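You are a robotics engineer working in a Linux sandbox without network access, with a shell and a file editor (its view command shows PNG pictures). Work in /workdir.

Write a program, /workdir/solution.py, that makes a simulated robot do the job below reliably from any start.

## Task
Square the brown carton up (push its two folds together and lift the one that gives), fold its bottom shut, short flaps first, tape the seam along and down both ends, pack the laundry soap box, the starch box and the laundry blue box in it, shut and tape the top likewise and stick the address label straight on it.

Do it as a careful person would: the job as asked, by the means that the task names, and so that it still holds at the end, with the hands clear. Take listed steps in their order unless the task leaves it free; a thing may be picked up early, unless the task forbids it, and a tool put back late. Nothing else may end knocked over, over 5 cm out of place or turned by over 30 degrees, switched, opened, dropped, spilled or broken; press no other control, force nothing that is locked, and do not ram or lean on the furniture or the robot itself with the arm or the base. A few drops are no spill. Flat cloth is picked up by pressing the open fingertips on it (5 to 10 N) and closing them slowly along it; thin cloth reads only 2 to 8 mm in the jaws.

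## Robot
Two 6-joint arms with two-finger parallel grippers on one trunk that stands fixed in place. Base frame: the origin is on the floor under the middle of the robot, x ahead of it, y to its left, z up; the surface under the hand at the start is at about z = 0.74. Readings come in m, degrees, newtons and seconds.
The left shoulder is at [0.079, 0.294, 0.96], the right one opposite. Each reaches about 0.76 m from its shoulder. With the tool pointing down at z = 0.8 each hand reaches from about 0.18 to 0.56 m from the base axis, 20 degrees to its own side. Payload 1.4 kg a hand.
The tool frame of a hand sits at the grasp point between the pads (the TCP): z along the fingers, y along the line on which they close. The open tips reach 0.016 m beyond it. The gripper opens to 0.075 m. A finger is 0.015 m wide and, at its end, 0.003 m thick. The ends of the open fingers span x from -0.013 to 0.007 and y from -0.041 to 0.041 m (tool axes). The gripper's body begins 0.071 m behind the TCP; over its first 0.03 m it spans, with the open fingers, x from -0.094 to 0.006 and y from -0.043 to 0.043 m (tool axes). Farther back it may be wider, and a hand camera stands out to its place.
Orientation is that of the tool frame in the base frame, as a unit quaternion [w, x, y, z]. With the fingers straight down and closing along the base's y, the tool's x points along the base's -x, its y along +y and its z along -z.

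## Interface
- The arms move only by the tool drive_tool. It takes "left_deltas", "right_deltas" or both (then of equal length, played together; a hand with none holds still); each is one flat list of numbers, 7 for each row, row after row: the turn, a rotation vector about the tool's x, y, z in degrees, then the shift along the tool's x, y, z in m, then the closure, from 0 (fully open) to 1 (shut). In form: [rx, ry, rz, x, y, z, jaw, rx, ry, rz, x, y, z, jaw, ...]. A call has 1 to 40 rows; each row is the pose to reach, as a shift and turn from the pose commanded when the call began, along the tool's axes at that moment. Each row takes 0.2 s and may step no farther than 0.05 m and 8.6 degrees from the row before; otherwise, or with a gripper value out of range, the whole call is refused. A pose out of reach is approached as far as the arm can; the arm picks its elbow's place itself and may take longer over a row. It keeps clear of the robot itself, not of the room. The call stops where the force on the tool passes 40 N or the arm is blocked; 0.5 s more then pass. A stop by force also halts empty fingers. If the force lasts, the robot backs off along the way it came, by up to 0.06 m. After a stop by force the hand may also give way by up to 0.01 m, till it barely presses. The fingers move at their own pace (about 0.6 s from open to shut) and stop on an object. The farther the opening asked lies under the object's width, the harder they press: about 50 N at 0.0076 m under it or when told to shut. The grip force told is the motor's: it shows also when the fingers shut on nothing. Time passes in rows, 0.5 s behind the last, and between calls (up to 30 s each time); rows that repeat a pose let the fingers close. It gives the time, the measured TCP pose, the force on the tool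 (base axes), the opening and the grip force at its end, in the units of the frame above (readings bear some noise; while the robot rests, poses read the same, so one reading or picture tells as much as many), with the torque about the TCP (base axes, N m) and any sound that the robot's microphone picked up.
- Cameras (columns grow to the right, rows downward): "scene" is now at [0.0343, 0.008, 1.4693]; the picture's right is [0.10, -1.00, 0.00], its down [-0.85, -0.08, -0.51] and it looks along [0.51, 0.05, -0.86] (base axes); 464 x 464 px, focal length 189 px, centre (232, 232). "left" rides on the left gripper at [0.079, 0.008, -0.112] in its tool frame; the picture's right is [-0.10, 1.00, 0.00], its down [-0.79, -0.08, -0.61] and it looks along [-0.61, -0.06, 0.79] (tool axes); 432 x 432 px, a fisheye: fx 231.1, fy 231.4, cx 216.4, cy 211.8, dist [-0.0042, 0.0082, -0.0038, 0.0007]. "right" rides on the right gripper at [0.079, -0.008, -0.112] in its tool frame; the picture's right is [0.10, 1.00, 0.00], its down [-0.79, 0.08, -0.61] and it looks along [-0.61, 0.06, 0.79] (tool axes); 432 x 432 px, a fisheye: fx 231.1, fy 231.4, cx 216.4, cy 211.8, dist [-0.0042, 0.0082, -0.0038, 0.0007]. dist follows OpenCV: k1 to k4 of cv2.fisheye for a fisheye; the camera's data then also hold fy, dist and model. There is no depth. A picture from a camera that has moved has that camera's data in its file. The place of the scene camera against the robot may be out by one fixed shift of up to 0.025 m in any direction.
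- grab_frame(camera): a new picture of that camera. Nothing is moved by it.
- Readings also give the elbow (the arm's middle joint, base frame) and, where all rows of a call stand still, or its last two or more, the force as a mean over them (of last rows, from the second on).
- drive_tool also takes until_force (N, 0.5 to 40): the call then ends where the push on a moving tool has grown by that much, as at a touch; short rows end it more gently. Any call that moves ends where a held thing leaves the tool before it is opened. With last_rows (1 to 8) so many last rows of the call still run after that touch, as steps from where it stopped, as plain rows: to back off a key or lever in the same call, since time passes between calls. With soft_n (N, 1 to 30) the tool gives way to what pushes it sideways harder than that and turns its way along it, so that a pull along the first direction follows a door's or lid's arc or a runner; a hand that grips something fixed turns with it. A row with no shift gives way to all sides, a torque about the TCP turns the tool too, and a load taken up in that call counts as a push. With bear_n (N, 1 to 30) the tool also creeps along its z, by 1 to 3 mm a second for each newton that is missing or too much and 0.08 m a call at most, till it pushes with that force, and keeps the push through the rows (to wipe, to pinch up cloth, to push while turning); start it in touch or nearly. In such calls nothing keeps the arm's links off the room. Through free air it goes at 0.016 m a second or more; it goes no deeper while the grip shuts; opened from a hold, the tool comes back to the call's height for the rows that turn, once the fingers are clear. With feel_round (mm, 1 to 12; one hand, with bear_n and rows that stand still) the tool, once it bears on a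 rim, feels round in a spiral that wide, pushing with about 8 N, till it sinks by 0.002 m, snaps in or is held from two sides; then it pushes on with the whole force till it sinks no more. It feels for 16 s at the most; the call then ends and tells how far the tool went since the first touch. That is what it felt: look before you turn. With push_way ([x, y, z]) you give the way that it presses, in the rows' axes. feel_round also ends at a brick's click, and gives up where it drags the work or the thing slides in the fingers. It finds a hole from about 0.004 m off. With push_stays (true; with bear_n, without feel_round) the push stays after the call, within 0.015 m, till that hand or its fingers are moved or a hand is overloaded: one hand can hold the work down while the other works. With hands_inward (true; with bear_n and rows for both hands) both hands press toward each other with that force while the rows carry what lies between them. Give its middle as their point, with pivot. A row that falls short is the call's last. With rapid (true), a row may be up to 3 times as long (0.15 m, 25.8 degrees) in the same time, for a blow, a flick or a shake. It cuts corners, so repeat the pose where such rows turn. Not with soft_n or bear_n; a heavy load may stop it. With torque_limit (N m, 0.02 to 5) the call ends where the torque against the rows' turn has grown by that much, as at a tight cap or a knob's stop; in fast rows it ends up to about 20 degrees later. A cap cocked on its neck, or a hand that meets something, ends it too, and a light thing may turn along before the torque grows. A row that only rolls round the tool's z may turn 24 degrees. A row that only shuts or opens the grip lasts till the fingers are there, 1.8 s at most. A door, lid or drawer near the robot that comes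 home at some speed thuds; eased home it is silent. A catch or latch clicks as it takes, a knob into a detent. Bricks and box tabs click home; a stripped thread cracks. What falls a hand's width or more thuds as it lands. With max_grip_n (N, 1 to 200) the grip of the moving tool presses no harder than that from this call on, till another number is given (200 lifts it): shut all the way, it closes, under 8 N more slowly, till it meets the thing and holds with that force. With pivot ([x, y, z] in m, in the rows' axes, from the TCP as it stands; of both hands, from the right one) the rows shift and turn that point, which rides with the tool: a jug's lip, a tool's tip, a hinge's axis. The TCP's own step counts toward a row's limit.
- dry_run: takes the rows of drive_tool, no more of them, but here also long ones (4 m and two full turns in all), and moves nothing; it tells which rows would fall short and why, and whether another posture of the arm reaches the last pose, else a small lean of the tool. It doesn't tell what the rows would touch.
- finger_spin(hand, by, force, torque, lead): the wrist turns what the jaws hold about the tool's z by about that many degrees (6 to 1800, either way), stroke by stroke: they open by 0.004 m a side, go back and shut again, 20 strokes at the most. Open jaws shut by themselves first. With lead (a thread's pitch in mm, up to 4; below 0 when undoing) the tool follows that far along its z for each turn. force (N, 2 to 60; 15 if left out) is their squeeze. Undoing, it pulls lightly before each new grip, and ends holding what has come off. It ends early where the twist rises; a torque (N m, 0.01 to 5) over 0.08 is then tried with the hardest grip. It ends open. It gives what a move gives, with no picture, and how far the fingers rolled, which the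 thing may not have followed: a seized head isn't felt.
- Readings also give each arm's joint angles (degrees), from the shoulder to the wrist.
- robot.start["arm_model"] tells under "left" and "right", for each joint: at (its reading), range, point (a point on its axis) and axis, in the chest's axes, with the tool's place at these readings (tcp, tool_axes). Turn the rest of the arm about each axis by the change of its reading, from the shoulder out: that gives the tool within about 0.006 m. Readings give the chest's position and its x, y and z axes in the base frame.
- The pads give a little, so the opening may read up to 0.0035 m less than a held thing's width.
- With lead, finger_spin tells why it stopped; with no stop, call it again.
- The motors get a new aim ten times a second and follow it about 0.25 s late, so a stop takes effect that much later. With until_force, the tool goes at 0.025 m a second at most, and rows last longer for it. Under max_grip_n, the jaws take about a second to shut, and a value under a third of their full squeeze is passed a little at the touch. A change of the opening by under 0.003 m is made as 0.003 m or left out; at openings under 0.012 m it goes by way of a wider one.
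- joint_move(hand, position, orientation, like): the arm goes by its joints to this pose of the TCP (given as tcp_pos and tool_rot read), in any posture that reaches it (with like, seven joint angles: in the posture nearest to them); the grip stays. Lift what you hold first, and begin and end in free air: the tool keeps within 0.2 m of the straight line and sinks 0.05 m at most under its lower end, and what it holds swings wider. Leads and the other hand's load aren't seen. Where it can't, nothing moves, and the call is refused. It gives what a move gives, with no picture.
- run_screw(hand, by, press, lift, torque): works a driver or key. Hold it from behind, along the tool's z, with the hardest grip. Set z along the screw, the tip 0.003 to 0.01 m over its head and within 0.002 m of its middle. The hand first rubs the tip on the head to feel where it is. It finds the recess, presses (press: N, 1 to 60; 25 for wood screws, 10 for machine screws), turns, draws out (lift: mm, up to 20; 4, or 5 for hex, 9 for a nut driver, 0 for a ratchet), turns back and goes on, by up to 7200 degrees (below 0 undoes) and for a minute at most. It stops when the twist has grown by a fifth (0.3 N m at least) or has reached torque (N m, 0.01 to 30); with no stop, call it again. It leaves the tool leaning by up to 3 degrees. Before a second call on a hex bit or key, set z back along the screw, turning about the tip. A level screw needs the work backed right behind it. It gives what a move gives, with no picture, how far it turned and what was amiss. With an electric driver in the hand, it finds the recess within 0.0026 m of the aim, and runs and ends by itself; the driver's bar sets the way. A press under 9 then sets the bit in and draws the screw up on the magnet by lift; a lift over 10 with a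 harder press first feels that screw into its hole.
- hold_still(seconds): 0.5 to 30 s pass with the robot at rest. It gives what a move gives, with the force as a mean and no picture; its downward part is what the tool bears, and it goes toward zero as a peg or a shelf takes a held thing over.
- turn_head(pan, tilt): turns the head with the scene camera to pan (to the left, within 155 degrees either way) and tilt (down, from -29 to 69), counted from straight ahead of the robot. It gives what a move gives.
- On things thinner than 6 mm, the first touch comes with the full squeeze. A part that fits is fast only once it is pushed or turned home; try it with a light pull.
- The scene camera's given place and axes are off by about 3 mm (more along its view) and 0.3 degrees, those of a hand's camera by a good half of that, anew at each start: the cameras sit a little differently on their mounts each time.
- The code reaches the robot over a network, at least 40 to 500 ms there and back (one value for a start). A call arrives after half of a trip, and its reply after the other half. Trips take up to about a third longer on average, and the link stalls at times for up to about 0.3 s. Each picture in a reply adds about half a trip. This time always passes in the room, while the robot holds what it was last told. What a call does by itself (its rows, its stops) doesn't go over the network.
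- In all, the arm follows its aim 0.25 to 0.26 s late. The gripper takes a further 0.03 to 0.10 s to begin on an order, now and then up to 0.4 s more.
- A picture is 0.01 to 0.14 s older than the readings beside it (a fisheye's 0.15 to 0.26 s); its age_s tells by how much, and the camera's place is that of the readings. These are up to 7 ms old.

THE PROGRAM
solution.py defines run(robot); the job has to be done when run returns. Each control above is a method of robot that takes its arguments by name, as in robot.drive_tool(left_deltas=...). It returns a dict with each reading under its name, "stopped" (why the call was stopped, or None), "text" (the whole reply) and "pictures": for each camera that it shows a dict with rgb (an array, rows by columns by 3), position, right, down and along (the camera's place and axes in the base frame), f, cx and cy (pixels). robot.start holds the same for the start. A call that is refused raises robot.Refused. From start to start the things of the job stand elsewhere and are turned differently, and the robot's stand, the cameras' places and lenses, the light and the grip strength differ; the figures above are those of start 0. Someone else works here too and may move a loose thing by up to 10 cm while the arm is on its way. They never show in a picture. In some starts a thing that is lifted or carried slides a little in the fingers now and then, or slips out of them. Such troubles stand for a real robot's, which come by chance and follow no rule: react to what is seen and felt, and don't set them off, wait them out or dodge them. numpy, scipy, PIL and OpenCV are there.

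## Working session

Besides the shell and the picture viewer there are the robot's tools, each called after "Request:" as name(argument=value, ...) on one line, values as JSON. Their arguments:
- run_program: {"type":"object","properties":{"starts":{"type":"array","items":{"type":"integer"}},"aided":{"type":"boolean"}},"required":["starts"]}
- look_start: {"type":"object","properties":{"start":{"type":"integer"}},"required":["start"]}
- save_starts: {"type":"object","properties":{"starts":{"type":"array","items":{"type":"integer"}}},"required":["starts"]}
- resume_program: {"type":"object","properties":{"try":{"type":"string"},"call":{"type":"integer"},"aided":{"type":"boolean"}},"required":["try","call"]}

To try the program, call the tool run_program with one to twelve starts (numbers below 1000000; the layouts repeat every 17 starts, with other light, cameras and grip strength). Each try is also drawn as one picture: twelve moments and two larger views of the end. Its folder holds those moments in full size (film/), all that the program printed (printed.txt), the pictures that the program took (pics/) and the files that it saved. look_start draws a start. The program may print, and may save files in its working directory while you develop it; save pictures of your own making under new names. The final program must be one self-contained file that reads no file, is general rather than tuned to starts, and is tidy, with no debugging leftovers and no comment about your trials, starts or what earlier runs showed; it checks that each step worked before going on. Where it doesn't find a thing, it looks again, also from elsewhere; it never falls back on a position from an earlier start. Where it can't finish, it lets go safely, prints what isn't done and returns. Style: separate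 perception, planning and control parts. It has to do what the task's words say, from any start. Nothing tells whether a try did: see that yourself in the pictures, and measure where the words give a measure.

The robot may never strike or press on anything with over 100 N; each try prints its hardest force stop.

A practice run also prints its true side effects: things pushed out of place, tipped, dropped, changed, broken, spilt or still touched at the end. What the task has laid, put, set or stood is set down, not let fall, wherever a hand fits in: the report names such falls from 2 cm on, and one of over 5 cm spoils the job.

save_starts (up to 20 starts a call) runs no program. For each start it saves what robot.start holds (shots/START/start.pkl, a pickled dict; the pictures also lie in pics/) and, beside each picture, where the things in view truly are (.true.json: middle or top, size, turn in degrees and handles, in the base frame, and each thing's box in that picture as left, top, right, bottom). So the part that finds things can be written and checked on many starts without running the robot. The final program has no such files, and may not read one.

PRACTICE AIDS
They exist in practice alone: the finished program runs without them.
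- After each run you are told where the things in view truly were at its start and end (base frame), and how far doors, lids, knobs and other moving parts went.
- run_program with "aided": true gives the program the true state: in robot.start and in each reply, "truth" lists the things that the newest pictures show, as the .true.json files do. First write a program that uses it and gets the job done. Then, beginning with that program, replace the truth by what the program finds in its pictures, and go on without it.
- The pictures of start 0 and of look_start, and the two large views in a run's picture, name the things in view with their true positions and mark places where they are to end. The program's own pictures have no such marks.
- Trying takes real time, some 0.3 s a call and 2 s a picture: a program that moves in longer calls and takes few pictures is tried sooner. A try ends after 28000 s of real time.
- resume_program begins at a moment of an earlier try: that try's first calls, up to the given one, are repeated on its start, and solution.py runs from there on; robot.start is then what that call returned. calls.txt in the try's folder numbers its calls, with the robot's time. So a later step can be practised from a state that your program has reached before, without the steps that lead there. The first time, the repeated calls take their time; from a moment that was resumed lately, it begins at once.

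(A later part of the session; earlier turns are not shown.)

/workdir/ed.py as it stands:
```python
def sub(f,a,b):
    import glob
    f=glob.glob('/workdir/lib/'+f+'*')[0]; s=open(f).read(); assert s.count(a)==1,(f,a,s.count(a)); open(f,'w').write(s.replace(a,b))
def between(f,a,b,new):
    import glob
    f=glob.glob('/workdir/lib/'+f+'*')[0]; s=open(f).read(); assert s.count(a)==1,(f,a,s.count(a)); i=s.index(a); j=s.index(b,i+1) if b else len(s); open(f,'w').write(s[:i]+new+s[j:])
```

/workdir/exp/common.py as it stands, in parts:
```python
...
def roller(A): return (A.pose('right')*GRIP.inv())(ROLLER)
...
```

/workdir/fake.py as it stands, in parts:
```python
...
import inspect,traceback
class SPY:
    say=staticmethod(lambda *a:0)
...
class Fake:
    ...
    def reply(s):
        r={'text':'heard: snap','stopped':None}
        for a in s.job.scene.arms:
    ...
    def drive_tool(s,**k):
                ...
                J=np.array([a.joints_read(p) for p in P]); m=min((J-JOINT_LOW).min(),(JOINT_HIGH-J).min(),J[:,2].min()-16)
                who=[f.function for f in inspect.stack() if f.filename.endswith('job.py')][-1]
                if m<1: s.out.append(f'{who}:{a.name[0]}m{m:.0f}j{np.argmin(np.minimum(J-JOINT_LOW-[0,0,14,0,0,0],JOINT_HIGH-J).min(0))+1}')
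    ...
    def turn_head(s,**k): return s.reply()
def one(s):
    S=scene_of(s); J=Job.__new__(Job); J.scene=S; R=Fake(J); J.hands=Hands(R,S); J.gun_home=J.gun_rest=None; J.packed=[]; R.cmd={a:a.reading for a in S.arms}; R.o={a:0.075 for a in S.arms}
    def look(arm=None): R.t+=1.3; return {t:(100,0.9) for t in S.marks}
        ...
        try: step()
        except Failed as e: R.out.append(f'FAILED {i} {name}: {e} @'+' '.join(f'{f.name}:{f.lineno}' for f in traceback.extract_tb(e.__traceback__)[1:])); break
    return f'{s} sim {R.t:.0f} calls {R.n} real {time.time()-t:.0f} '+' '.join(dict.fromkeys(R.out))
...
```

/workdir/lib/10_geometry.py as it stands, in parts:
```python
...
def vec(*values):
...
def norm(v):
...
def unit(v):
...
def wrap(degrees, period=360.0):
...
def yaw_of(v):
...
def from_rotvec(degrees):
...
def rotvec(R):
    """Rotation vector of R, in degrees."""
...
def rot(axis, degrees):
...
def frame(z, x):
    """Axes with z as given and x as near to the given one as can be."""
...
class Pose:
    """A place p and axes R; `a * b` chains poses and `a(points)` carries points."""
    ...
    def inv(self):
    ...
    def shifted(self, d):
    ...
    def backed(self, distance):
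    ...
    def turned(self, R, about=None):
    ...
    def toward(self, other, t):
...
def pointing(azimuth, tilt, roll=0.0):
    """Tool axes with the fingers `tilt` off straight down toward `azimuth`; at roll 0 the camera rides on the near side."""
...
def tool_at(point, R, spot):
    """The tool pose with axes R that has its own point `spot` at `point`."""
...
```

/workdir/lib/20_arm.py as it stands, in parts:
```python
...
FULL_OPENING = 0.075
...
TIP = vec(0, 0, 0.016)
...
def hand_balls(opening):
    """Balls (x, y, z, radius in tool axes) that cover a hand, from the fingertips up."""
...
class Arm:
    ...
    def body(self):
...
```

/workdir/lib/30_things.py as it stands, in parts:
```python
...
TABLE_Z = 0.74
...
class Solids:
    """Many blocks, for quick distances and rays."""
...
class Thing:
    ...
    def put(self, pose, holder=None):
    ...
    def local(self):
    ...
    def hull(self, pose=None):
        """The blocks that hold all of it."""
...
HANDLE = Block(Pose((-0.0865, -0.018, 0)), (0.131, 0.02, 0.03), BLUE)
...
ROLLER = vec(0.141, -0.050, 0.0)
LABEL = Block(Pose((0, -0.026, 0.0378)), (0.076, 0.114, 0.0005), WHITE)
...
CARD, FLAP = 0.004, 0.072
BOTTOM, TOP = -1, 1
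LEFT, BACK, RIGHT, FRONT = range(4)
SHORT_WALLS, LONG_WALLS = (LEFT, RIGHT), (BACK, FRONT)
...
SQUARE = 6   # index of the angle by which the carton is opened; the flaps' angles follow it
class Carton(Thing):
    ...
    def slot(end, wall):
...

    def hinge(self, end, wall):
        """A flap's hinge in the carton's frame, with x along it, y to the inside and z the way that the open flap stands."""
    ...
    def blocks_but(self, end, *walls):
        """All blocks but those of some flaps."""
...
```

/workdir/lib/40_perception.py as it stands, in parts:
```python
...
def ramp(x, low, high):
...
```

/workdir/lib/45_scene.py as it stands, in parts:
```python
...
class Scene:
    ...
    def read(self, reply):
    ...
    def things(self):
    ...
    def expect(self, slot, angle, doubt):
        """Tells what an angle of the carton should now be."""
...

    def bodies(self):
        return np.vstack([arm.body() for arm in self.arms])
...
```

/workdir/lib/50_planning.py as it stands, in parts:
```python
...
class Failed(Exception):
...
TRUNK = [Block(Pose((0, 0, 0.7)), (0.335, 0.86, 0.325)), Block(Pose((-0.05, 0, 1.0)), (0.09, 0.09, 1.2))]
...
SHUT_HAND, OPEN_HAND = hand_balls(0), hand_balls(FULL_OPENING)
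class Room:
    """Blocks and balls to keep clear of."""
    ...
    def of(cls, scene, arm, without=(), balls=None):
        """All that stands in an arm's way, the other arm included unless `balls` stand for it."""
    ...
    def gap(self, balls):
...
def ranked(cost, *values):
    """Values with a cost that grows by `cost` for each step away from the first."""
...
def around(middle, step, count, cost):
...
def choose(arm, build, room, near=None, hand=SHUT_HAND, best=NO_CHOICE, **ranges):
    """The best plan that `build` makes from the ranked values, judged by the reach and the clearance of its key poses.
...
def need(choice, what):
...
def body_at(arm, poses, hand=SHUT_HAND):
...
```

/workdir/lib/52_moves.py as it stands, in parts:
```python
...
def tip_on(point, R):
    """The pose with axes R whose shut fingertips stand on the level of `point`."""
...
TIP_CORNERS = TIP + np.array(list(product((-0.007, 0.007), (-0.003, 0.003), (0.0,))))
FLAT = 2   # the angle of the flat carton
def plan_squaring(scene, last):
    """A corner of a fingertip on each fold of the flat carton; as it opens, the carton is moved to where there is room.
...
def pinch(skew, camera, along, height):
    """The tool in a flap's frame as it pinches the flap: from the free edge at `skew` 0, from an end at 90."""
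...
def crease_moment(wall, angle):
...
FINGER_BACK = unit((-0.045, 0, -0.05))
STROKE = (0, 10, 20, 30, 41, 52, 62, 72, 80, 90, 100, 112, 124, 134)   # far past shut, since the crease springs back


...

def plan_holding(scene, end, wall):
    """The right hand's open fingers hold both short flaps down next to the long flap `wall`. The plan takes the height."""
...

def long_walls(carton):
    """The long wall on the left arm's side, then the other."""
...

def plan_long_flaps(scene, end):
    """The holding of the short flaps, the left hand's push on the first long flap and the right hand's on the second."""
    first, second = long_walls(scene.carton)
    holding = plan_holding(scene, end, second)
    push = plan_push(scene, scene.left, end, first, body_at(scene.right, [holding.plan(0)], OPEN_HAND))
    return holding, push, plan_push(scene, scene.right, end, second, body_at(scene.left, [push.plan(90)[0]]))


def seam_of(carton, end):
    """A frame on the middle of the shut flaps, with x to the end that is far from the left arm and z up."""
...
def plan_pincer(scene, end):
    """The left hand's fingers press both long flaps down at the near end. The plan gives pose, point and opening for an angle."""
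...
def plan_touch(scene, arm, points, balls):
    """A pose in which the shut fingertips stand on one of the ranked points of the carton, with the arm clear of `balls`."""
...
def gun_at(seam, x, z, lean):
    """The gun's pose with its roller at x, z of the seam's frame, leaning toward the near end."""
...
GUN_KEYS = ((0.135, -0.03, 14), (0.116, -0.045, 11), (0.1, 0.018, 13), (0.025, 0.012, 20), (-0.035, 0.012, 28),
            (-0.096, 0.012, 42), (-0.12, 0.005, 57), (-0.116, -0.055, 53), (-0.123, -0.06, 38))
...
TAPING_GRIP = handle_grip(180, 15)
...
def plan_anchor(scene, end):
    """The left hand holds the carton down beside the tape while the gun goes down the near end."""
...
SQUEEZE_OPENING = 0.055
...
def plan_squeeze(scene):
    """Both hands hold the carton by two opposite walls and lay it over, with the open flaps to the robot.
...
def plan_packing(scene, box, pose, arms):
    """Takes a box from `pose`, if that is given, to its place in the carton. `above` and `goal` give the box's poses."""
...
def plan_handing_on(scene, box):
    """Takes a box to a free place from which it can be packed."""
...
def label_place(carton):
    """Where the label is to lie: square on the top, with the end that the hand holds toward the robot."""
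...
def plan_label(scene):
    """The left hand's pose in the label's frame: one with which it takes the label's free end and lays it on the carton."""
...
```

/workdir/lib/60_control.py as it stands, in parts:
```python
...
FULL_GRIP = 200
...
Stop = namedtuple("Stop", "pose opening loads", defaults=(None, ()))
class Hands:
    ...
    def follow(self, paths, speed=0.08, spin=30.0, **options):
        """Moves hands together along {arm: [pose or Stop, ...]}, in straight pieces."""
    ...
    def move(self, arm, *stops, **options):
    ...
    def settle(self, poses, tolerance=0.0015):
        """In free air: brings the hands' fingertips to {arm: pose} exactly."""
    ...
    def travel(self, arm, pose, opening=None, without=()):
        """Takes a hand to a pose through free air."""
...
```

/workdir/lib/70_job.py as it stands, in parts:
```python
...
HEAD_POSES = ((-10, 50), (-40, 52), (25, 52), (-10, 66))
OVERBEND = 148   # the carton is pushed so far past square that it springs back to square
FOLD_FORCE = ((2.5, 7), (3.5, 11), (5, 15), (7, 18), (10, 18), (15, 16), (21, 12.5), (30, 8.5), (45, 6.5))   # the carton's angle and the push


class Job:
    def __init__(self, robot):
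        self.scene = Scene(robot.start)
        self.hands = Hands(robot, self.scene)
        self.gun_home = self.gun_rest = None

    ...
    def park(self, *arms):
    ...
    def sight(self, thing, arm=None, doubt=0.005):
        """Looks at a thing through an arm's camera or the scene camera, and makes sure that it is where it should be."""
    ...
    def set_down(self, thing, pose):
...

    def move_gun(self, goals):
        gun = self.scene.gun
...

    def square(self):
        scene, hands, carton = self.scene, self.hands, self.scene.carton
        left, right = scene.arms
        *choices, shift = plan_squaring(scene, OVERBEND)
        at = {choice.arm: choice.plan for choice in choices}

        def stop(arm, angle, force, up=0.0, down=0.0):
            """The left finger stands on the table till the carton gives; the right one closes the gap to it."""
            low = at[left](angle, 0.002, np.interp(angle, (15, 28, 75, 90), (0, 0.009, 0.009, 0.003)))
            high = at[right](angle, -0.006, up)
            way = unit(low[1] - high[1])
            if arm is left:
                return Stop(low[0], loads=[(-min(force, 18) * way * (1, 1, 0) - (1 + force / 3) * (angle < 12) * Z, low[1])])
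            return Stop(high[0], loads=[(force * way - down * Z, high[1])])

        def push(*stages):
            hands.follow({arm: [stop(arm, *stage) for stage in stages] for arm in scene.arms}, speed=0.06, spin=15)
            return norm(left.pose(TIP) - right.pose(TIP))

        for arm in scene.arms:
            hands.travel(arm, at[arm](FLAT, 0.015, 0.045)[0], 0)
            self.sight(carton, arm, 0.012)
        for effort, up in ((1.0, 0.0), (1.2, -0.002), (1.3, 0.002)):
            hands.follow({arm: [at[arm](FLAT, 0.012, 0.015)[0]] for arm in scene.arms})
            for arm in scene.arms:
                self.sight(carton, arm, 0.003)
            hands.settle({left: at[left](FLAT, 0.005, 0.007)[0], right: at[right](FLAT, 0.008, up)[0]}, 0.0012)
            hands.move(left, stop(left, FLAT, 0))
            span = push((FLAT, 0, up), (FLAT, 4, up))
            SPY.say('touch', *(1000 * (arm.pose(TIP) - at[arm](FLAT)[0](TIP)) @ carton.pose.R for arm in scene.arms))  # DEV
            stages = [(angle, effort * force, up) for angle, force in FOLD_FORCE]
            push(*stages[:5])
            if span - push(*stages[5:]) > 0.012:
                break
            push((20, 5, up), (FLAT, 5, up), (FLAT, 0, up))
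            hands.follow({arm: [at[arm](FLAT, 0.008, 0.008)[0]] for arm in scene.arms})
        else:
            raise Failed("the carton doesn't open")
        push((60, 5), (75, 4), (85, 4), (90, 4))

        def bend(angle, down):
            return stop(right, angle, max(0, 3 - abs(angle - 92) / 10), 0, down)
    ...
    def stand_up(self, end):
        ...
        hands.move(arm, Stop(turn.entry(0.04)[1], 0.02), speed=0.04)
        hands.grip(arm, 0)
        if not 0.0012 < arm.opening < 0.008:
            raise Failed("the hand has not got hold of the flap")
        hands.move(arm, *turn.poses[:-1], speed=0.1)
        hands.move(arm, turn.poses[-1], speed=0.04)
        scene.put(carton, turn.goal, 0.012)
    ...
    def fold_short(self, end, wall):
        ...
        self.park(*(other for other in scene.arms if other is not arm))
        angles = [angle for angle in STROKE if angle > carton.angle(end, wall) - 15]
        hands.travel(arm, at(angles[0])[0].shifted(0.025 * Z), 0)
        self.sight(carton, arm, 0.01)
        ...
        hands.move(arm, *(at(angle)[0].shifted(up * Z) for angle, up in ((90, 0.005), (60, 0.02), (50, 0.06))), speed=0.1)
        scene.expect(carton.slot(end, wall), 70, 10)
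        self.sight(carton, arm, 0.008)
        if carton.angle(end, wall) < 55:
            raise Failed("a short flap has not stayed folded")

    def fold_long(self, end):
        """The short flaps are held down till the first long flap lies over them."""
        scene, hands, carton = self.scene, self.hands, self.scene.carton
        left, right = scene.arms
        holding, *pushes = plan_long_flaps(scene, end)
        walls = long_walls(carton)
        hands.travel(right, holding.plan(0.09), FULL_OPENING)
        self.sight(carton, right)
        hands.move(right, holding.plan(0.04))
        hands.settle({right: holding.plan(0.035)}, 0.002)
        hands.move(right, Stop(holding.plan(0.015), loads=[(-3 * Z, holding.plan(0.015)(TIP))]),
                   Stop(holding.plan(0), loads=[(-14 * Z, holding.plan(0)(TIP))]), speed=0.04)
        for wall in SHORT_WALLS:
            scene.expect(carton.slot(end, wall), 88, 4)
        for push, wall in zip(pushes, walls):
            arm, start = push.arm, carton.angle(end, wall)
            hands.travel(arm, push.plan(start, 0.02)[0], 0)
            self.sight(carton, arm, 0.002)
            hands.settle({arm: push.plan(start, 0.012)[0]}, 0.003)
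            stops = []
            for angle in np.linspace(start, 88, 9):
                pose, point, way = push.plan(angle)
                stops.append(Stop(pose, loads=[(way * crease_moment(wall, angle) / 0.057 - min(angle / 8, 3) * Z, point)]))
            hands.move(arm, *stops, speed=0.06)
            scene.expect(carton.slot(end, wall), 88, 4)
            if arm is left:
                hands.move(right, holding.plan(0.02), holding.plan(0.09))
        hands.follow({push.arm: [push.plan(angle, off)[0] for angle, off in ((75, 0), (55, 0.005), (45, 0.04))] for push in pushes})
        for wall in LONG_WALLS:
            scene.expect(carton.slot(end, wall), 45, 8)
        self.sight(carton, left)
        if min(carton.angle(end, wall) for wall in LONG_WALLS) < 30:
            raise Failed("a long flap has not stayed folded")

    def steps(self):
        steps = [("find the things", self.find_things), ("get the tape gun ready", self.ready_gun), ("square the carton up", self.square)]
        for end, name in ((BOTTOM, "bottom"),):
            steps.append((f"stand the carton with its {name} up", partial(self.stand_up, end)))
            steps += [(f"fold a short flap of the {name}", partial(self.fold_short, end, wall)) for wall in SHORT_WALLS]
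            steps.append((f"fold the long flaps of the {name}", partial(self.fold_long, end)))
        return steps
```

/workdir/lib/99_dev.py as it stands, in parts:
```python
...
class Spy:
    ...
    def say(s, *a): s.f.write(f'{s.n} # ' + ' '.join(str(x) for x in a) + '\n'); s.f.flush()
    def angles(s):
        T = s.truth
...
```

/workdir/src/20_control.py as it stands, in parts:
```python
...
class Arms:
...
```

```bash
cd /workdir; cat > /tmp/e1.py <<'E'
from ed import *
between('52','def plan_holding(','def long_walls(','''def plan_flap_pinch(scene, end, wall):
    """The left hand pinches a long flap at its near end. The plan gives the pose for an angle."""
    carton = scene.carton
    near = -np.sign((carton.pose * carton.hinge(end, wall)).x @ seam_of(carton, end).x)

    def build(skew, last):
        def at(angle):
            return carton.pose * carton.flap(end, wall, angle) * pinch(near * skew, near, near * 0.073, 0.056)

        start = at(carton.angle(end, wall))
        return at, (at(last), at(HALF_SHUT), start, start.backed(0.05))

    room, flaps = Room.of(scene, scene.left, (scene.carton, scene.right)), Room(carton.blocks_but(end, wall, *SHORT_WALLS))
    return need(choose(scene.left, build, room, flaps, hand_balls(0.006), skew=around(64, 6, 4, 0.4), last=ranked(2.0, 82, 78, 74)), "pinch a long flap")


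def plan_holding(scene, end, wall, balls):
    """The right hand's open fingers hold both short flaps down next to the long flap `wall`. The plan takes the height."""
    carton = scene.carton

    def build(lean, inset, turn):
        def at(height):
            hinge = carton.pose * carton.hinge(end, wall)
            return tool_at(hinge(vec(0, inset, height)), pointing(yaw_of(hinge.y) + turn, lean), TIP - 0.003 * X)

        return at, (at(0), at(0.09))

    room, near = Room.of(scene, scene.right, (carton, scene.left), balls), Room(carton.blocks_but(end, *SHORT_WALLS))
    return need(choose(scene.right, build, room, near, OPEN_HAND, lean=around(15, 5, 2, 1.0), inset=ranked(1.5, 0.04, 0.045, 0.035),
                       turn=around(0, 12, 1, 2.0)), "hold the short flaps")


def plan_push(scene, end, wall, balls):
    """The right hand's shut fingertips push a long flap down from outside. The plan gives pose and point for an angle."""
    carton = scene.carton

    def build(along, roll, lean):
        def at(angle, off=0.0):
            flap = carton.pose * carton.flap(end, wall, angle)
            point = flap(vec(0, -CARD / 2 - 0.002 - off, np.interp(angle, (50, 90), (0.06, 0.052)))) + along * seam_of(carton, end).x
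            R = pointing(yaw_of((carton.pose * carton.hinge(end, wall)).y), lean, roll)
            return tool_at(point, R, TIP - 0.002 * Z + 0.005 * (R[:, 0] @ flap.y) * X), point

        return at, (at(90)[0], at(45)[0], at(carton.angle(end, wall), 0.015)[0])

    room = Room.of(scene, scene.right, (carton, scene.left), balls)
    return need(choose(scene.right, build, room, Room(carton.blocks_but(end, wall, *SHORT_WALLS)), along=around(0, 0.02, 1, 0.5),
                       roll=around(0, 10, 2, 0.5), lean=around(35, 8, 2, 0.7)), "fold a long flap")


''')
between('52','def plan_long_flaps(','def seam_of(','''def plan_long_flaps(scene, end):
    """The left hand's pinch on the first long flap, and the right hand's hold on the short flaps and its push on the second."""
    first, second = long_walls(scene.carton)
    pinching = plan_flap_pinch(scene, end, first)
    balls = body_at(scene.left, [pinching.plan(angle) for angle in (0, HALF_SHUT)])
    return pinching, plan_holding(scene, end, second, balls), plan_push(scene, end, second, balls)


''')
sub('52','''STROKE = (0, 10, 20, 30, 41, 52, 62, 72, 80, 90, 100, 112, 124, 134)   # far past shut, since the crease springs back
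''','''STROKE = (0, 10, 20, 30, 41, 52, 62, 72, 80, 90, 100, 110, 118, 126, 134)   # far past shut, since the crease springs back
HALF_SHUT = 44   # a long flap at this angle keeps the short ones down
''')
sub('70','OVERBEND = 148 ','OVERBEND = 137 ')
sub('70','''(30, 8.5), (45, 6.5))''','''(30, 9), (45, 8.5))''')
between('70','    def square(self):','        def bend(angle, down):','''    def square(self):
        scene, hands, carton = self.scene, self.hands, self.scene.carton
        left, right = scene.arms
        *choices, shift = plan_squaring(scene, OVERBEND)
        at, ground = {choice.arm: choice.plan for choice in choices}, {}

        def stop(arm, angle, force, up=0.0, down=0.0):
            """The left finger stays low till the carton gives; the right one closes the gap to it."""
            low = at[left](angle, 0.002, ground[left] + np.interp(angle, (15, 28, 75, 90), (0.0005, 0.009, 0.009, 0.003)))
            high = at[right](angle, -0.006, ground[right] + up)
            way = unit(low[1] - high[1])
            if arm is left:
                return Stop(low[0], loads=[(-min(force, 18) * way * (1, 1, 0) - force / 4 * (angle < 12) * Z, low[1])])
            return Stop(high[0], loads=[(force * way - down * Z, high[1])])

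        def push(*stages):
            hands.follow({arm: [stop(arm, *stage) for stage in stages] for arm in scene.arms}, speed=0.06, spin=15)
            return norm(left.pose(TIP) - right.pose(TIP))

        for arm in scene.arms:
            hands.travel(arm, at[arm](FLAT, 0.015, 0.045)[0], 0)
            self.sight(carton, arm, 0.012)
        for effort, up in ((1.0, 0.003), (1.15, 0.005), (1.25, 0.0015)):
            hands.follow({arm: [at[arm](FLAT, 0.012, 0.012)[0]] for arm in scene.arms})
            for arm in scene.arms:
                self.sight(carton, arm, 0.003)
            ground = self.feel_table({arm: at[arm](FLAT, 0.012)[0] for arm in scene.arms}, carton.pose.p[2] - carton.height)
            hands.settle({left: at[left](FLAT, 0.004, ground[left] + 0.003)[0], right: at[right](FLAT, 0.006, ground[right] + up)[0]}, 0.0012)
            span = push((FLAT, 0, up), (FLAT, 4, up))
            SPY.say('touch', ground[left], ground[right], span, *(1000 * (arm.pose(TIP) - at[arm](FLAT)[0](TIP)) @ carton.pose.R for arm in scene.arms))  # DEV
            stages = [(angle, effort * force, up) for angle, force in FOLD_FORCE]
            push(*stages[:5])
            if span - push(*stages[5:]) > 0.012:
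                break
            push((20, 5, up), (FLAT, 5, up + 0.004), (FLAT, 0, up + 0.004))
            hands.follow({arm: [at[arm](FLAT, 0.008, 0.012)[0]] for arm in scene.arms})
        else:
            raise Failed("the carton doesn't open")
        push((60, 8.5), (75, 8), (85, 6), (90, 5))

''')
sub('70','''    def move_gun(self, goals):''','''    def feel_table(self, poses, level):
        """Sets shut fingertips on the table below {arm: pose}; returns how far over `level` each seems to stand there."""
        def height(pose):
            return pose(TIP_CORNERS)[:, 2].min() - level

        poses = {arm: pose.shifted(-height(pose) * Z) for arm, pose in poses.items()}
        self.hands.settle({arm: pose.shifted(0.007 * Z) for arm, pose in poses.items()}, 0.002)
        self.hands.follow({arm: [Stop(pose.shifted(-0.004 * Z), loads=[(-2 * Z, pose(TIP))])] for arm, pose in poses.items()})
        heights = {arm: height(arm.pose) for arm in poses}
        self.hands.follow({arm: [pose.shifted((heights[arm] + 0.006) * Z)] for arm, pose in poses.items()})
        return heights

    def pinch_flap(self, arm):
        self.hands.grip(arm, 0)
        if not 0.0012 < arm.opening < 0.008:
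            raise Failed("the hand has not got hold of the flap")

    def move_gun(self, goals):''')
sub('70','''        hands.grip(arm, 0)
        if not 0.0012 < arm.opening < 0.008:
            raise Failed("the hand has not got hold of the flap")
        hands.move(arm, *turn.poses[:-1], speed=0.1)
''','''        self.pinch_flap(arm)
        self.work_pose = turn.goal
        hands.move(arm, *turn.poses[:-1], speed=0.1)
''')
sub('70','self.gun_home = self.gun_rest = None','self.gun_home = self.gun_rest = self.work_pose = None')
sub('70','''        angles = [angle for angle in STROKE if angle > carton.angle(end, wall) - 15]
''','''        angles = [angle for angle in STROKE[:None if end == BOTTOM else -2] if angle > carton.angle(end, wall) - 15]
''')
sub('70','''        scene.expect(carton.slot(end, wall), 70, 10)
        self.sight(carton, arm, 0.008)
''','''        scene.expect(carton.slot(end, wall), 70, 10)
        scene.reshape(np.clip(carton.square, 87, 93), 3 if end == BOTTOM else 0.5)
        self.sight(carton, arm, 0.015)
''')
sub('45','''    def bodies(self):''','''    def reshape(self, angle, doubt):
        """Tells that the carton is now opened by that angle, with its middle where it was."""
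        carton, middle = self.carton, self.carton.middle()
        self.expect(SQUARE, angle, doubt)
        self.put(carton, carton.pose.shifted(middle - carton.middle()), 0.003)

    def bodies(self):''')
sub('30','''    def hinge(self, end, wall):''','''    def middle(self):
        return self.pose((self.wall(FRONT)[0].p + self.wall(BACK)[0].p) / 2)

    def hinge(self, end, wall):''')
between('70','    def fold_long(self, end):',None,'''    def fold_long(self, end):
        """The left hand folds the first long flap over the held short ones, and holds the carton while the second is pushed down."""
        scene, hands, carton = self.scene, self.hands, self.scene.carton
        left, right = scene.arms
        pinching, holding, pushing = plan_long_flaps(scene, end)
        (first, second), at = long_walls(carton), pinching.plan

        def bent(angle, down=0.0):
            flap = carton.pose * carton.flap(end, first, angle)
            force, pose = flap.y * crease_moment(first, angle) * (down > 0) / 0.056, at(angle)
            return Stop(pose, loads=[(force, flap(0.056 * Z)), (-force, flap.p), (-down * Z, (flap.p + pose.p) / 2)])

        def pushed(angle):
            pose, point = pushing.plan(angle)
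            force = (carton.pose * carton.flap(end, second, angle)).y * crease_moment(second, angle) / 0.057
            return Stop(pose, loads=[(force - min(angle / 8, 2) * Z, point)])

        self.park(right)
        hands.travel(left, at(carton.angle(end, first)).backed(0.05), 0.04)
        self.sight(carton, left, 0.012)
        start = carton.angle(end, first)
        hands.settle({left: at(start).backed(0.035)}, 0.003)
        hands.move(left, at(start))
        hands.settle({left: at(start)}, 0.002)
        self.pinch_flap(left)
        if start < HALF_SHUT - 10:
            hands.travel(right, holding.plan(0.09), FULL_OPENING)
            self.sight(carton, right)
            hands.move(right, holding.plan(0.04))
            hands.settle({right: holding.plan(0.035)}, 0.002)
            hands.move(right, *(Stop(holding.plan(up), loads=[(-force * Z, holding.plan(up)(TIP))]) for up, force in ((0.015, 3), (0, 9))), speed=0.05)
            hands.move(left, *(bent(angle, 0.5 + angle / 18) for angle in np.linspace(start, HALF_SHUT, 4)[1:]), spin=25)
            hands.move(right, holding.plan(0.02), holding.plan(0.09))
        hands.move(left, *(bent(angle, 0.5 + angle / 18) for angle in np.linspace(HALF_SHUT, pinching.values["last"], 4)), spin=25)
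        hands.move(left, bent(60, 2), bent(HALF_SHUT, 1), spin=25)
        for wall, angle in ((LEFT, 85), (RIGHT, 85), (first, HALF_SHUT)):
            scene.expect(carton.slot(end, wall), angle, 4)
        hands.travel(right, pushing.plan(carton.angle(end, second), 0.02)[0], 0)
        self.sight(carton, right)
        start = carton.angle(end, second)
        hands.settle({right: pushing.plan(start, 0.012)[0]}, 0.003)
        hands.move(right, *map(pushed, np.linspace(start, 88, 9)), speed=0.06)
        hands.move(right, *(pushing.plan(angle, off)[0] for angle, off in ((75, 0), (55, 0.005), (45, 0.04))))
        scene.expect(carton.slot(end, second), HALF_SHUT, 8)
        self.sight(carton, right)
        way = [carton.pose.toward(self.work_pose, t) * carton.pose.inv() * at(HALF_SHUT) for t in (0.25, 0.5, 0.75, 1)]
        hands.move(left, *way, spin=20)
        hands.grip(left, 0.02)
        hands.move(left, way[-1].backed(0.05))
        scene.put(carton, self.work_pose, 0.006)
        scene.expect(carton.slot(end, first), HALF_SHUT - 5, 8)
        self.sight(carton, left)
        if min(carton.angle(end, wall) for wall in LONG_WALLS) < 28:
            raise Failed("a long flap has not stayed folded")

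    def press_seam(self, end):
        scene, hands, carton = self.scene, self.hands, self.scene.carton
        left, at = scene.left, plan_pincer(scene, end).plan
        hands.travel(left, at(HALF_SHUT, 0.035)[0], FULL_OPENING)
        self.sight(carton, left, 0.01)
        start = min(carton.angle(end, wall) for wall in LONG_WALLS)
        hands.settle({left: at(start, 0.02)[0]}, 0.002)
        stops = []
        for angle in np.linspace(start, 90, 6):
            pose, point, opening = at(angle)
            stops.append(Stop(pose, opening, [(-24 * ramp(angle, start, 90) * Z, point)]))
        hands.move(left, *stops, speed=0.04)
        for wall in range(4):
            scene.expect(carton.slot(end, wall), 90, 2)
        scene.reshape(90, 1)
        hands.look(left)

    def roll(self, end, way, fix):
        """Takes the gun's roller along a way. `fix` is the shift that keeps it on that way where it doesn't press."""
        scene, hands, gun = self.scene, self.hands, self.scene.gun
        for x, z, lean, *push in way:
            seam, force = seam_of(scene.carton, end), vec(push[0], 0, push[1])
            pose = gun_at(seam, x, z, lean).shifted(seam.R @ fix)
            hands.move(scene.right, Stop(pose * gun.local.inv(), loads=[(seam.R @ force, pose(ROLLER))]), speed=0.04, spin=20)
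            if "snap" in hands.heard:
                return True
            hands.look(scene.right)
            fix += 0.6 * (vec(x, 0, z) - seam_of(scene.carton, end).inv()(gun.pose(ROLLER))) * (np.abs(force) < 2.5)
            SPY.roller((x, z, lean), scene, end, fix)  # DEV
        return False

    def tape(self, end):
        scene, hands, carton, gun = self.scene, self.hands, self.scene.carton, self.scene.gun
        left, right = scene.arms
        self.take(right, gun, TAPING_GRIP, HANDLE.size[1], FULL_GRIP)
        self.press_seam(end)
        hands.travel(right, gun_at(seam_of(carton, end), *GUN_KEYS[0]).shifted(0.02 * seam_of(carton, end).x) * gun.local.inv())
        self.sight(gun, right)
        fix = np.zeros(3)
        self.roll(end, TAPE_ON, fix)
        hands.move(left, left.pose.shifted(0.03 * Z), left.pose.shifted(0.03 * Z).backed(0.04))
        anchor = plan_anchor(scene, end).plan
        hands.travel(left, anchor.shifted(0.03 * Z), 0)
        hands.move(left, anchor, Stop(anchor, loads=[(-14 * Z, anchor(TIP))]), speed=0.04)
        cut = self.roll(end, TAPE_ALONG + TAPE_DOWN + TAPE_CUT, fix)
        away = gun.pose.shifted(-0.03 * seam_of(carton, end).x)
        hands.move(right, away * gun.local.inv(), away.shifted(0.1 * Z) * gun.local.inv())
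        hands.move(left, anchor.shifted(0.05 * Z))
        self.park(left)
        self.set_down(gun, self.gun_rest)
        if not cut:
            raise Failed("the tape has not been cut")
        for wall in LONG_WALLS:
            scene.expect(carton.slot(end, wall), 87, 10)
        self.sight(carton, None, 0.01)
        if min(carton.angle(end, wall) for wall in LONG_WALLS) < 75:
            raise Failed("the tape doesn't hold the flaps")
        for wall in range(4):
            scene.expect(carton.slot(end, wall), 90, 0.3)

    def lay_over(self):
        """Lays the carton with its taped bottom up on a side."""
        scene, hands, carton = self.scene, self.hands, self.scene.carton
        way, choices = plan_squeeze(scene)
        at = {choice.arm: choice.plan for choice in choices}
        for arm in scene.arms:
            hands.travel(arm, at[arm](way[0], 0.03), SQUEEZE_OPENING)
            self.sight(carton, arm, 0.008)
        way[0] = carton.pose
        hands.settle({arm: at[arm](way[0], 0.012) for arm in at}, 0.002)

        def held(arm, pose):
            tip = at[arm](pose)(TIP)
            return Stop(at[arm](pose), loads=[(7 * unit(at[arm](pose, -0.01)(TIP) - tip) + 0.4 * Z, tip)])

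        hands.follow({arm: [at[arm](way[0]), held(arm, way[0])] for arm in at}, speed=0.04)
        hands.follow({arm: [held(arm, pose) for pose in way[1:-1]] for arm in at}, spin=25)
        hands.follow({arm: [held(arm, way[-1]), at[arm](way[-1]), at[arm](way[-1], 0.03)] for arm in at}, speed=0.05)
        scene.put(carton, way[-1], 0.012)
        self.park(*scene.arms)
        self.sight(carton)

    def hand_on(self, box):
        choice = plan_handing_on(self.scene, box)
        self.park(*(other for other in self.scene.arms if other is not choice.arm))
        self.take(choice.arm, box, choice.plan.grip, choice.plan.width, BOX_GRIP)
        self.set_down(box, choice.plan.goal())

    def pack(self, box):
        scene, hands, carton = self.scene, self.hands, self.scene.carton
        choice = plan_packing(scene, box, box.pose, scene.arms)
        if choice.cost > 22:
            self.hand_on(box)
            choice = need(plan_packing(scene, box, box.pose, scene.arms), f"pack the {box.name}")
        arm, carry = choice.arm, choice.plan

        def at(t):
            return carry.above().toward(carry.goal(), t) * grip

        self.park(*(other for other in scene.arms if other is not arm))
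        self.take(arm, box, carry.grip, carry.width, BOX_GRIP)
        hands.travel(arm, carry.above() * box.local.inv())
        self.sight(carton, arm, 0.01)
        grip = box.local.inv()
        hands.move(arm, at(0.25), at(0.5), speed=0.1)
        self.sight(box, arm)
        grip = box.local.inv()
        hands.settle({arm: at(0.5)}, 0.002)
        hands.move(arm, at(0.75), at(1), speed=0.06)
        hands.grip(arm, arm.opening + 0.008)
        scene.put(box, Pose((*box.pose.p[:2], TABLE_Z + 2 * CARD + box.height), rot(Z, yaw_of(box.pose.x))), 0.005)
        hands.move(arm, *map(at, (0.75, 0.5, 0.25, 0)), speed=0.12)
        hands.look(arm)
        box.found = False

    def stick_label(self):
        scene, hands, carton, feeder = self.scene, self.hands, self.scene.carton, self.scene.feeder
        left, right = scene.arms
        grip = plan_label(scene).plan

        def taking(*shift):
            return feeder.pose * LABEL.pose * Pose(shift) * grip

        def laying(*shift):
            return label_place(carton) * Pose(shift) * grip

        self.park(right)
        hands.travel(left, taking(0, -0.04, 0), 0.026)
        self.sight(feeder, left, 0.012)
        hands.settle({left: taking(0, -0.025, 0)}, 0.002)
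        self.sight(feeder, left, 0.002)
        hands.move(left, taking(0, 0, 0), speed=0.04)
        hands.settle({left: taking(0, 0, 0)}, 0.0015)
        hands.grip(left, 0)
        hands.move(left, *(taking(0, y, z) for y, z in ((-0.005, 0.01), (-0.02, 0.03), (-0.05, 0.06), (-0.03, 0.14))), speed=0.03)
        hands.look(left)
        hands.travel(left, laying(0, 0.008, 0.08))
        self.sight(carton, left, 0.008)
        hands.settle({left: laying(0, 0.008, 0.07)}, 0.0015)
        hands.move(left, *(laying(0, y, z) for y, z in ((0.007, 0.045), (0.003, 0.025), (0, 0.01), (0, 0))), speed=0.03)
        spots = [(cost, label_place(carton)(vec(0, y, 0))) for cost, y in ranked(1.0, 0.025, 0.04, 0.01)]
        press = plan_touch(scene, right, spots, left.body()).plan
        hands.travel(right, press.shifted(0.03 * Z), 0)
        hands.move(right, press, Stop(press, loads=[(-7 * Z, press(TIP))]), speed=0.04)
        hands.move(left, Stop(laying(0, 0, 0.004), 0.014), speed=0.01)
        hands.move(left, laying(0, -0.03, 0.004), laying(0, -0.05, 0.05), speed=0.04)
        self.park(left)
        dabs = []
        for x, y in ((0, 0), (-0.022, -0.04), (0.022, -0.04), (0.022, 0.04), (-0.022, 0.04)):
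            dab = tip_on(label_place(carton)(vec(x, y, 0)), press.R)
            dabs += [dab.shifted(0.02 * Z), Stop(dab, loads=[(-6 * Z, dab(TIP))]), dab.shifted(0.02 * Z)]
        hands.move(right, press.shifted(0.02 * Z), *dabs)
        hands.move(right, right.pose.shifted(0.06 * Z))
        hands.look(right)

    def put_gun_back(self):
        self.move_gun([(0, self.gun_home)])
        self.park(*self.scene.arms)

    def steps(self):
        def shutting(end, name):
            return [*((f"fold a short flap of the {name}", partial(self.fold_short, end, wall)) for wall in SHORT_WALLS),
                    (f"fold the long flaps of the {name}", partial(self.fold_long, end)), (f"tape the {name}", partial(self.tape, end))]

        return [("find the things", self.find_things), ("get the tape gun ready", self.ready_gun), ("square the carton up", self.square),
                ("stand the carton bottom up", partial(self.stand_up, BOTTOM)), *shutting(BOTTOM, "bottom"),
                ("lay the carton over", self.lay_over), ("stand the carton top up", partial(self.stand_up, TOP)),
                *((f"pack the {box.name}", partial(self.pack, box)) for box in self.scene.boxes), *shutting(TOP, "top"),
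                ("stick the label on", self.stick_label), ("put the tape gun back", self.put_gun_back)]
''')
sub('70','''

class Job:''','''BOX_GRIP = 25

# The way of the gun's roller in the seam's frame: x, z, the gun's lean, and the push along x and z
TAPE_ON = ((0.135, -0.04, 12, 0, 0), (0.128, -0.04, 11, 0, 0), (0.116, -0.04, 10, -4, 0), (0.116, -0.012, 10, -4, 0), (0.114, 0.018, 11, -1, 0),
           (0.102, 0.018, 12, 0, 0), (0.09, 0.016, 13, 0, 0), (0.085, 0.012, 13, 0, -5), (0.07, 0.012, 15, 0, -8), (0.05, 0.012, 17, 0, -10),
           (0.025, 0.012, 19, 0, -10))
TAPE_ALONG = ((0, 0.012, 24, 0, -10), (-0.025, 0.012, 27, 0, -10), (-0.05, 0.012, 30, 0, -10), (-0.075, 0.012, 32, 0, -10), (-0.09, 0.012, 34, 0, -8))
TAPE_DOWN = ((-0.096, 0.012, 42, -2, -4), (-0.098, 0.012, 48, -2, -1), (-0.106, 0.014, 53, -2, 0), (-0.118, 0.012, 56, -2, 0), (-0.122, 0, 57, -1, -1),
             (-0.12, -0.008, 57, 0, -2), (-0.116, -0.01, 57, 3, -2), (-0.116, -0.025, 56, 4, -2), (-0.116, -0.04, 55, 4, -2), (-0.116, -0.055, 53, 4, -2))
TAPE_CUT = ((-0.116, -0.06, 48, 4, -1), (-0.117, -0.06, 42, 5, 0), (-0.12, -0.06, 36, 6, 0), (-0.123, -0.06, 30, 6, 0))


class Job:''')
sub('99','''    def angles(s):''','''    def roller(s, aim, scene, end, fix):
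        T = s.truth; F = seam_of(scene.carton, end); G = scene.gun.pose; t, c = T['blue tape gun'], T['brown carton']
        def res(w):
            R = from_rotvec(w) @ G.R
            return np.r_[(R @ vec(-0.0928, -0.017, 0) - np.subtract(t['handles'][0], t['centre'])) * 1000, np.degrees(np.arccos(R[2, 2])) - t['tilt'], 0.15 * w]
        from scipy.optimize import least_squares
        w = least_squares(res, np.zeros(3)).x; P = Pose(t['centre'], from_rotvec(w) @ G.R)
        W = scene.carton.pose * scene.carton.wall(FRONT)[0]; E = F.shifted(c['centre'] - W.p).turned(rot(Z, wrap(c['yaw'] - yaw_of(W.x), 180)), vec(*c['centre']))
        g = E.R.T @ P.R
        s.say('roll', r_(np.multiply(aim, (1000, 1000, 1))), '| bel', r_(F.inv()(G(ROLLER)) * 1000), '| true', r_(E.inv()(P(ROLLER)) * 1000), 'L', r_(np.degrees(np.arcsin(g[0, 0]))), 'ax', r_(np.degrees(g[::2, 2])), '| fix', r_(fix * 1000),
              'grip', r_(rotvec(scene.gun.local.R @ TAPING_GRIP.R)))
    def angles(s):''')
E
python3 /tmp/e1.py; sed -i 's/^class SPY:/class SPY:\n    roller=staticmethod(lambda *a:0)/' fake.py; time OMP_NUM_THREADS=1 timeout 560 python3 fake.py 0 1 3 4 2>&1 | tail -20
```

```text
0 sim 281 calls 85 real 12 FAILED 7 tape the bottom: the right hand finds no clear way @tape:332 set_down:90 travel:111
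1 sim 63 calls 24 real 11 FAILED 2 square the carton up: the left hand finds no clear way @square:180 park:34 travel:111
3 sim 283 calls 85 real 20 FAILED 7 tape the bottom: the right hand finds no clear way @tape:332 set_down:90 travel:111
4 sim 282 calls 83 real 38 FAILED 7 tape the bottom: the right hand finds no clear way @tape:332 set_down:90 travel:111
real	0m53.766s
user	1m24.401s
sys	0m0.517s
```

```bash
cd /workdir; python3 - <<'E'
s=open('fake.py').read()
s=s.replace("r={'text':'heard: snap','stopped':None}","r={'text':'heard: snap' if any(f.function=='roll' and f.frame.f_locals.get('lean')==36 for f in inspect.stack(0)) else '','stopped':None}").replace("inspect.stack()","inspect.stack(0)")
s=s.replace("except Failed as e: R.out","except Failed as e: pickle.dump(freeze_(S),open(f'/tmp/fail{s}.pkl','wb')); R.out").replace("def one(s):","def freeze_(S): return S\ndef one(s):")
open('fake.py','w').write(s)
E
cat dev.py | head -20; time OMP_NUM_THREADS=1 timeout 560 python3 fake.py 0 1 3 4 2>&1 | tail -20
```

```text
import glob,pickle,time,sys,os,json
for f in sorted(glob.glob('/workdir/lib/[0-8]*.py')): exec(compile(open(f).read(),f,'exec'))
np.set_printoptions(precision=3,suppress=True,linewidth=200)
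def overlay(view,s=2):
    im=cv2.resize(np.uint8(view.rgb),None,fx=s,fy=s,interpolation=cv2.INTER_CUBIC); o=getattr(view,'outline',None)
    if o is not None:
        px=view.project(o.points([t.blocks() for t in o.things]))
        for p,m,b in zip(px,view.matched,o.border):
            cv2.circle(im,tuple(int(v*16) for v in (p+0.5)*s-0.5),16,((0,255,255) if b else (255,255,0)) if m>0.5 else (255,0,0) if b else (255,0,255),-1,cv2.LINE_AA,4)
    return im
def save(name,rgb): cv2.imwrite('/workdir/v/'+name+'.png',np.ascontiguousarray(rgb[...,::-1]))
def grid(ims,cols):
    H=max(i.shape[0] for i in ims);W=max(i.shape[1] for i in ims)
    ims=[np.pad(i,((0,H-i.shape[0]),(0,W-i.shape[1]),(0,0))) for i in ims]
    while len(ims)%cols: ims.append(ims[0]*0)
    return np.vstack([np.hstack(ims[i:i+cols]) for i in range(0,len(ims),cols)])
NAMES={'blue tape gun':'tape gun','brown carton':'carton'}
def errors(S,truth):
    out={}
    for t in truth:
  File "/workdir/lib/70_job.py", line 375, in pack
    self.hand_on(box)
    ~~~~~~~~~~~~^^^^^
  File "/workdir/lib/70_job.py", line 366, in hand_on
    choice = plan_handing_on(self.scene, box)
  File "/workdir/lib/52_moves.py", line 384, in plan_handing_on
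    flip=[(cost, 0), (cost, 180)], turn=ranked(0, 0, 180) + [(3, 90), (3, 270)] * (size[0] < 0.065),
                                                            ~~~~~~~~~~~~~~~~~~~~^~~~~~~~~~~~~~~~~~~
TypeError: can't multiply sequence by non-int of type 'numpy.bool'
"""

The above exception was the direct cause of the following exception:

Traceback (most recent call last):
  File "/workdir/fake.py", line 44, in <module>
    for o in Pool(2).imap(one,[int(a) for a in sys.argv[1:]] or range(12)): print(o,flush=True)
             ~~~~~~~~~~~~^^^^^^^^^^^^^^^^^^^^^^^^^^^^^^^^^^^^^^^^^^^^^^^^^
TypeError: can't multiply sequence by non-int of type 'numpy.bool'
real	0m19.123s
user	0m36.055s
sys	0m0.387s
```

```bash
cd /workdir; sed -i 's/\* (size\[0\] < 0.065)/* int(size[0] < 0.065)/' lib/52_moves.py; time OMP_NUM_THREADS=1 timeout 570 python3 fake.py 2>&1 | tail -20
```

```text
0 sim 1023 calls 311 real 28 tape:rm-2j3
1 sim 63 calls 24 real 12 FAILED 2 square the carton up: the left hand finds no clear way @square:180 park:34 travel:111
2 sim 78 calls 27 real 22 FAILED 3 stand the carton bottom up: no hand can bring the carton to a place of work @stand_up:191 plan_work_place:76 need:123
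3 sim 478 calls 147 real 25 tape:rm-2j3 FAILED 10 pack the laundry soap box: the right hand finds no clear way @pack:383 take:63 travel:111
4 sim 363 calls 110 real 38 FAILED 7 tape the bottom: the right hand finds no clear way @tape:332 set_down:90 travel:111
5 sim 1023 calls 311 real 38 tape:rm-1j3
6 sim 62 calls 24 real 12 FAILED 2 square the carton up: the left hand finds no clear way @square:180 park:34 travel:111
7 sim 483 calls 148 real 20 FAILED 10 pack the laundry soap box: the right hand finds no clear way @pack:383 take:63 travel:111
8 sim 76 calls 27 real 16 FAILED 3 stand the carton bottom up: the right hand finds no clear way @stand_up:194 travel:111
9 sim 182 calls 58 real 16 FAILED 6 fold the long flaps of the bottom: the right hand finds no clear way @fold_long:265 travel:111
10 sim 182 calls 59 real 16 FAILED 6 fold the long flaps of the bottom: the right hand finds no clear way @fold_long:265 travel:111
11 sim 969 calls 297 real 31 
real	2m37.571s
user	4m35.173s
sys	0m0.899s
```

```bash
cd /workdir; python3 - <<'E'
s=open('fake.py').read()
s=s.replace("pickle.dump(freeze_(S),open(f'/tmp/fail{s}.pkl','wb')); R.out","R.out.append(why(e)); R.out").replace("def freeze_(S): return S\n",'''def why(e):
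    tb=e.__traceback__
    while tb.tb_next: tb=tb.tb_next
    L=tb.tb_frame.f_locals
    if 'hand' not in L: return ''
    arm,room,S=L['arm'],L['room'],L['self'].scene; out=f"margin {L['margin']:.0f}"
    for n,j in (('start',arm.joints),('goal',L['goal'])):
        B=arm.balls(j,L['hand']); c=[(Solids([b]).gap(B),f'{t.name}{i}',Solids([b])) for t in S.things() if t.holder is not arm for i,b in enumerate(t.hull())]+[(Solids([b]).gap(B),m,Solids([b])) for m,b in (('trunk',TRUNK[0]),('table',S.table))]
        g,m,so=min(c,key=lambda x:x[0]); k=np.argmin([so.gap(b[None]) for b in B]); out+=f" {n} gap {room.gap(B)*1000:.0f} ({m} {g*1000:.0f} ball {k}/{len(L['hand'])}) j{j.round()}"
    return out
''')
open('fake.py','w').write(s)
E
time OMP_NUM_THREADS=1 timeout 570 python3 fake.py 1 3 4 6 7 8 9 10 2>&1 | tail -20
```

```text
1 sim 63 calls 24 real 11 margin 8 start gap -6 (carton4 -6 ball 72/148) j[30. 65. 66. -5. 88. 44.] goal gap 33 (trunk 146 ball 0/148) j[-72.  -0. 100.  80.  90. -12.] FAILED 2 square the carton up: the left hand finds no clear way @square:180 park:34 travel:111
3 sim 478 calls 147 real 24 tape:rm-2j3 margin 26 start gap 33 (trunk 137 ball 75/148) j[-72.  -0. 100.  80.  90. -12.] goal gap -14 (carton8 -14 ball 64/148) j[32. 41. 87. 51. 71. 92.] FAILED 10 pack the laundry soap box: the right hand finds no clear way @pack:383 take:63 travel:111
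4 sim 363 calls 110 real 37 margin 23 start gap 27 (carton5 54 ball 104/154) j[ 77. -20. 121.   6. 136. -24.] goal gap 48 (table 48 ball 90/154) j[-55.  60.  56.  63.  75.  95.] FAILED 7 tape the bottom: the right hand finds no clear way @tape:332 set_down:90 travel:111
6 sim 62 calls 24 real 12 margin 8 start gap -6 (carton4 -6 ball 72/148) j[33. 65. 64. -4. 89. 44.] goal gap 33 (trunk 146 ball 0/148) j[-72.  -0. 100.  80.  90. -12.] FAILED 2 square the carton up: the left hand finds no clear way @square:180 park:34 travel:111
7 sim 483 calls 148 real 21 margin 26 start gap 33 (trunk 137 ball 75/148) j[-72.  -0. 100.  80.  90. -12.] goal gap -14 (carton8 -14 ball 64/148) j[32. 41. 87. 51. 71. 92.] FAILED 10 pack the laundry soap box: the right hand finds no clear way @pack:383 take:63 travel:111
8 sim 76 calls 27 real 16 margin 12 start gap 48 (carton1 48 ball 75/148) j[-23.  51.  50.  81.  52. -24.] goal gap 14 (carton5 14 ball 1/148) j[ 32. -24. 163.   8. 146. 105.] FAILED 3 stand the carton bottom up: the right hand finds no clear way @stand_up:194 travel:111
9 sim 182 calls 58 real 14 margin 43 start gap 35 (carton5 36 ball 1/148) j[ 26.   5.  91.  69.  87. -11.] goal gap 15 (carton5 15 ball 81/148) j[ 18. -29. 131.  45.  79. -17.] FAILED 6 fold the long flaps of the bottom: the right hand finds no clear way @fold_long:265 travel:111
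10 sim 182 calls 59 real 17 margin 43 start gap 35 (carton7 35 ball 0/148) j[ 22.   7.  89.  70.  86. -15.] goal gap 16 (carton7 16 ball 81/148) j[ 12. -26. 129.  45.  75. -22.] FAILED 6 fold the long flaps of the bottom: the right hand finds no clear way @fold_long:265 travel:111
real	1m25.234s
user	2m35.501s
sys	0m0.718s
```

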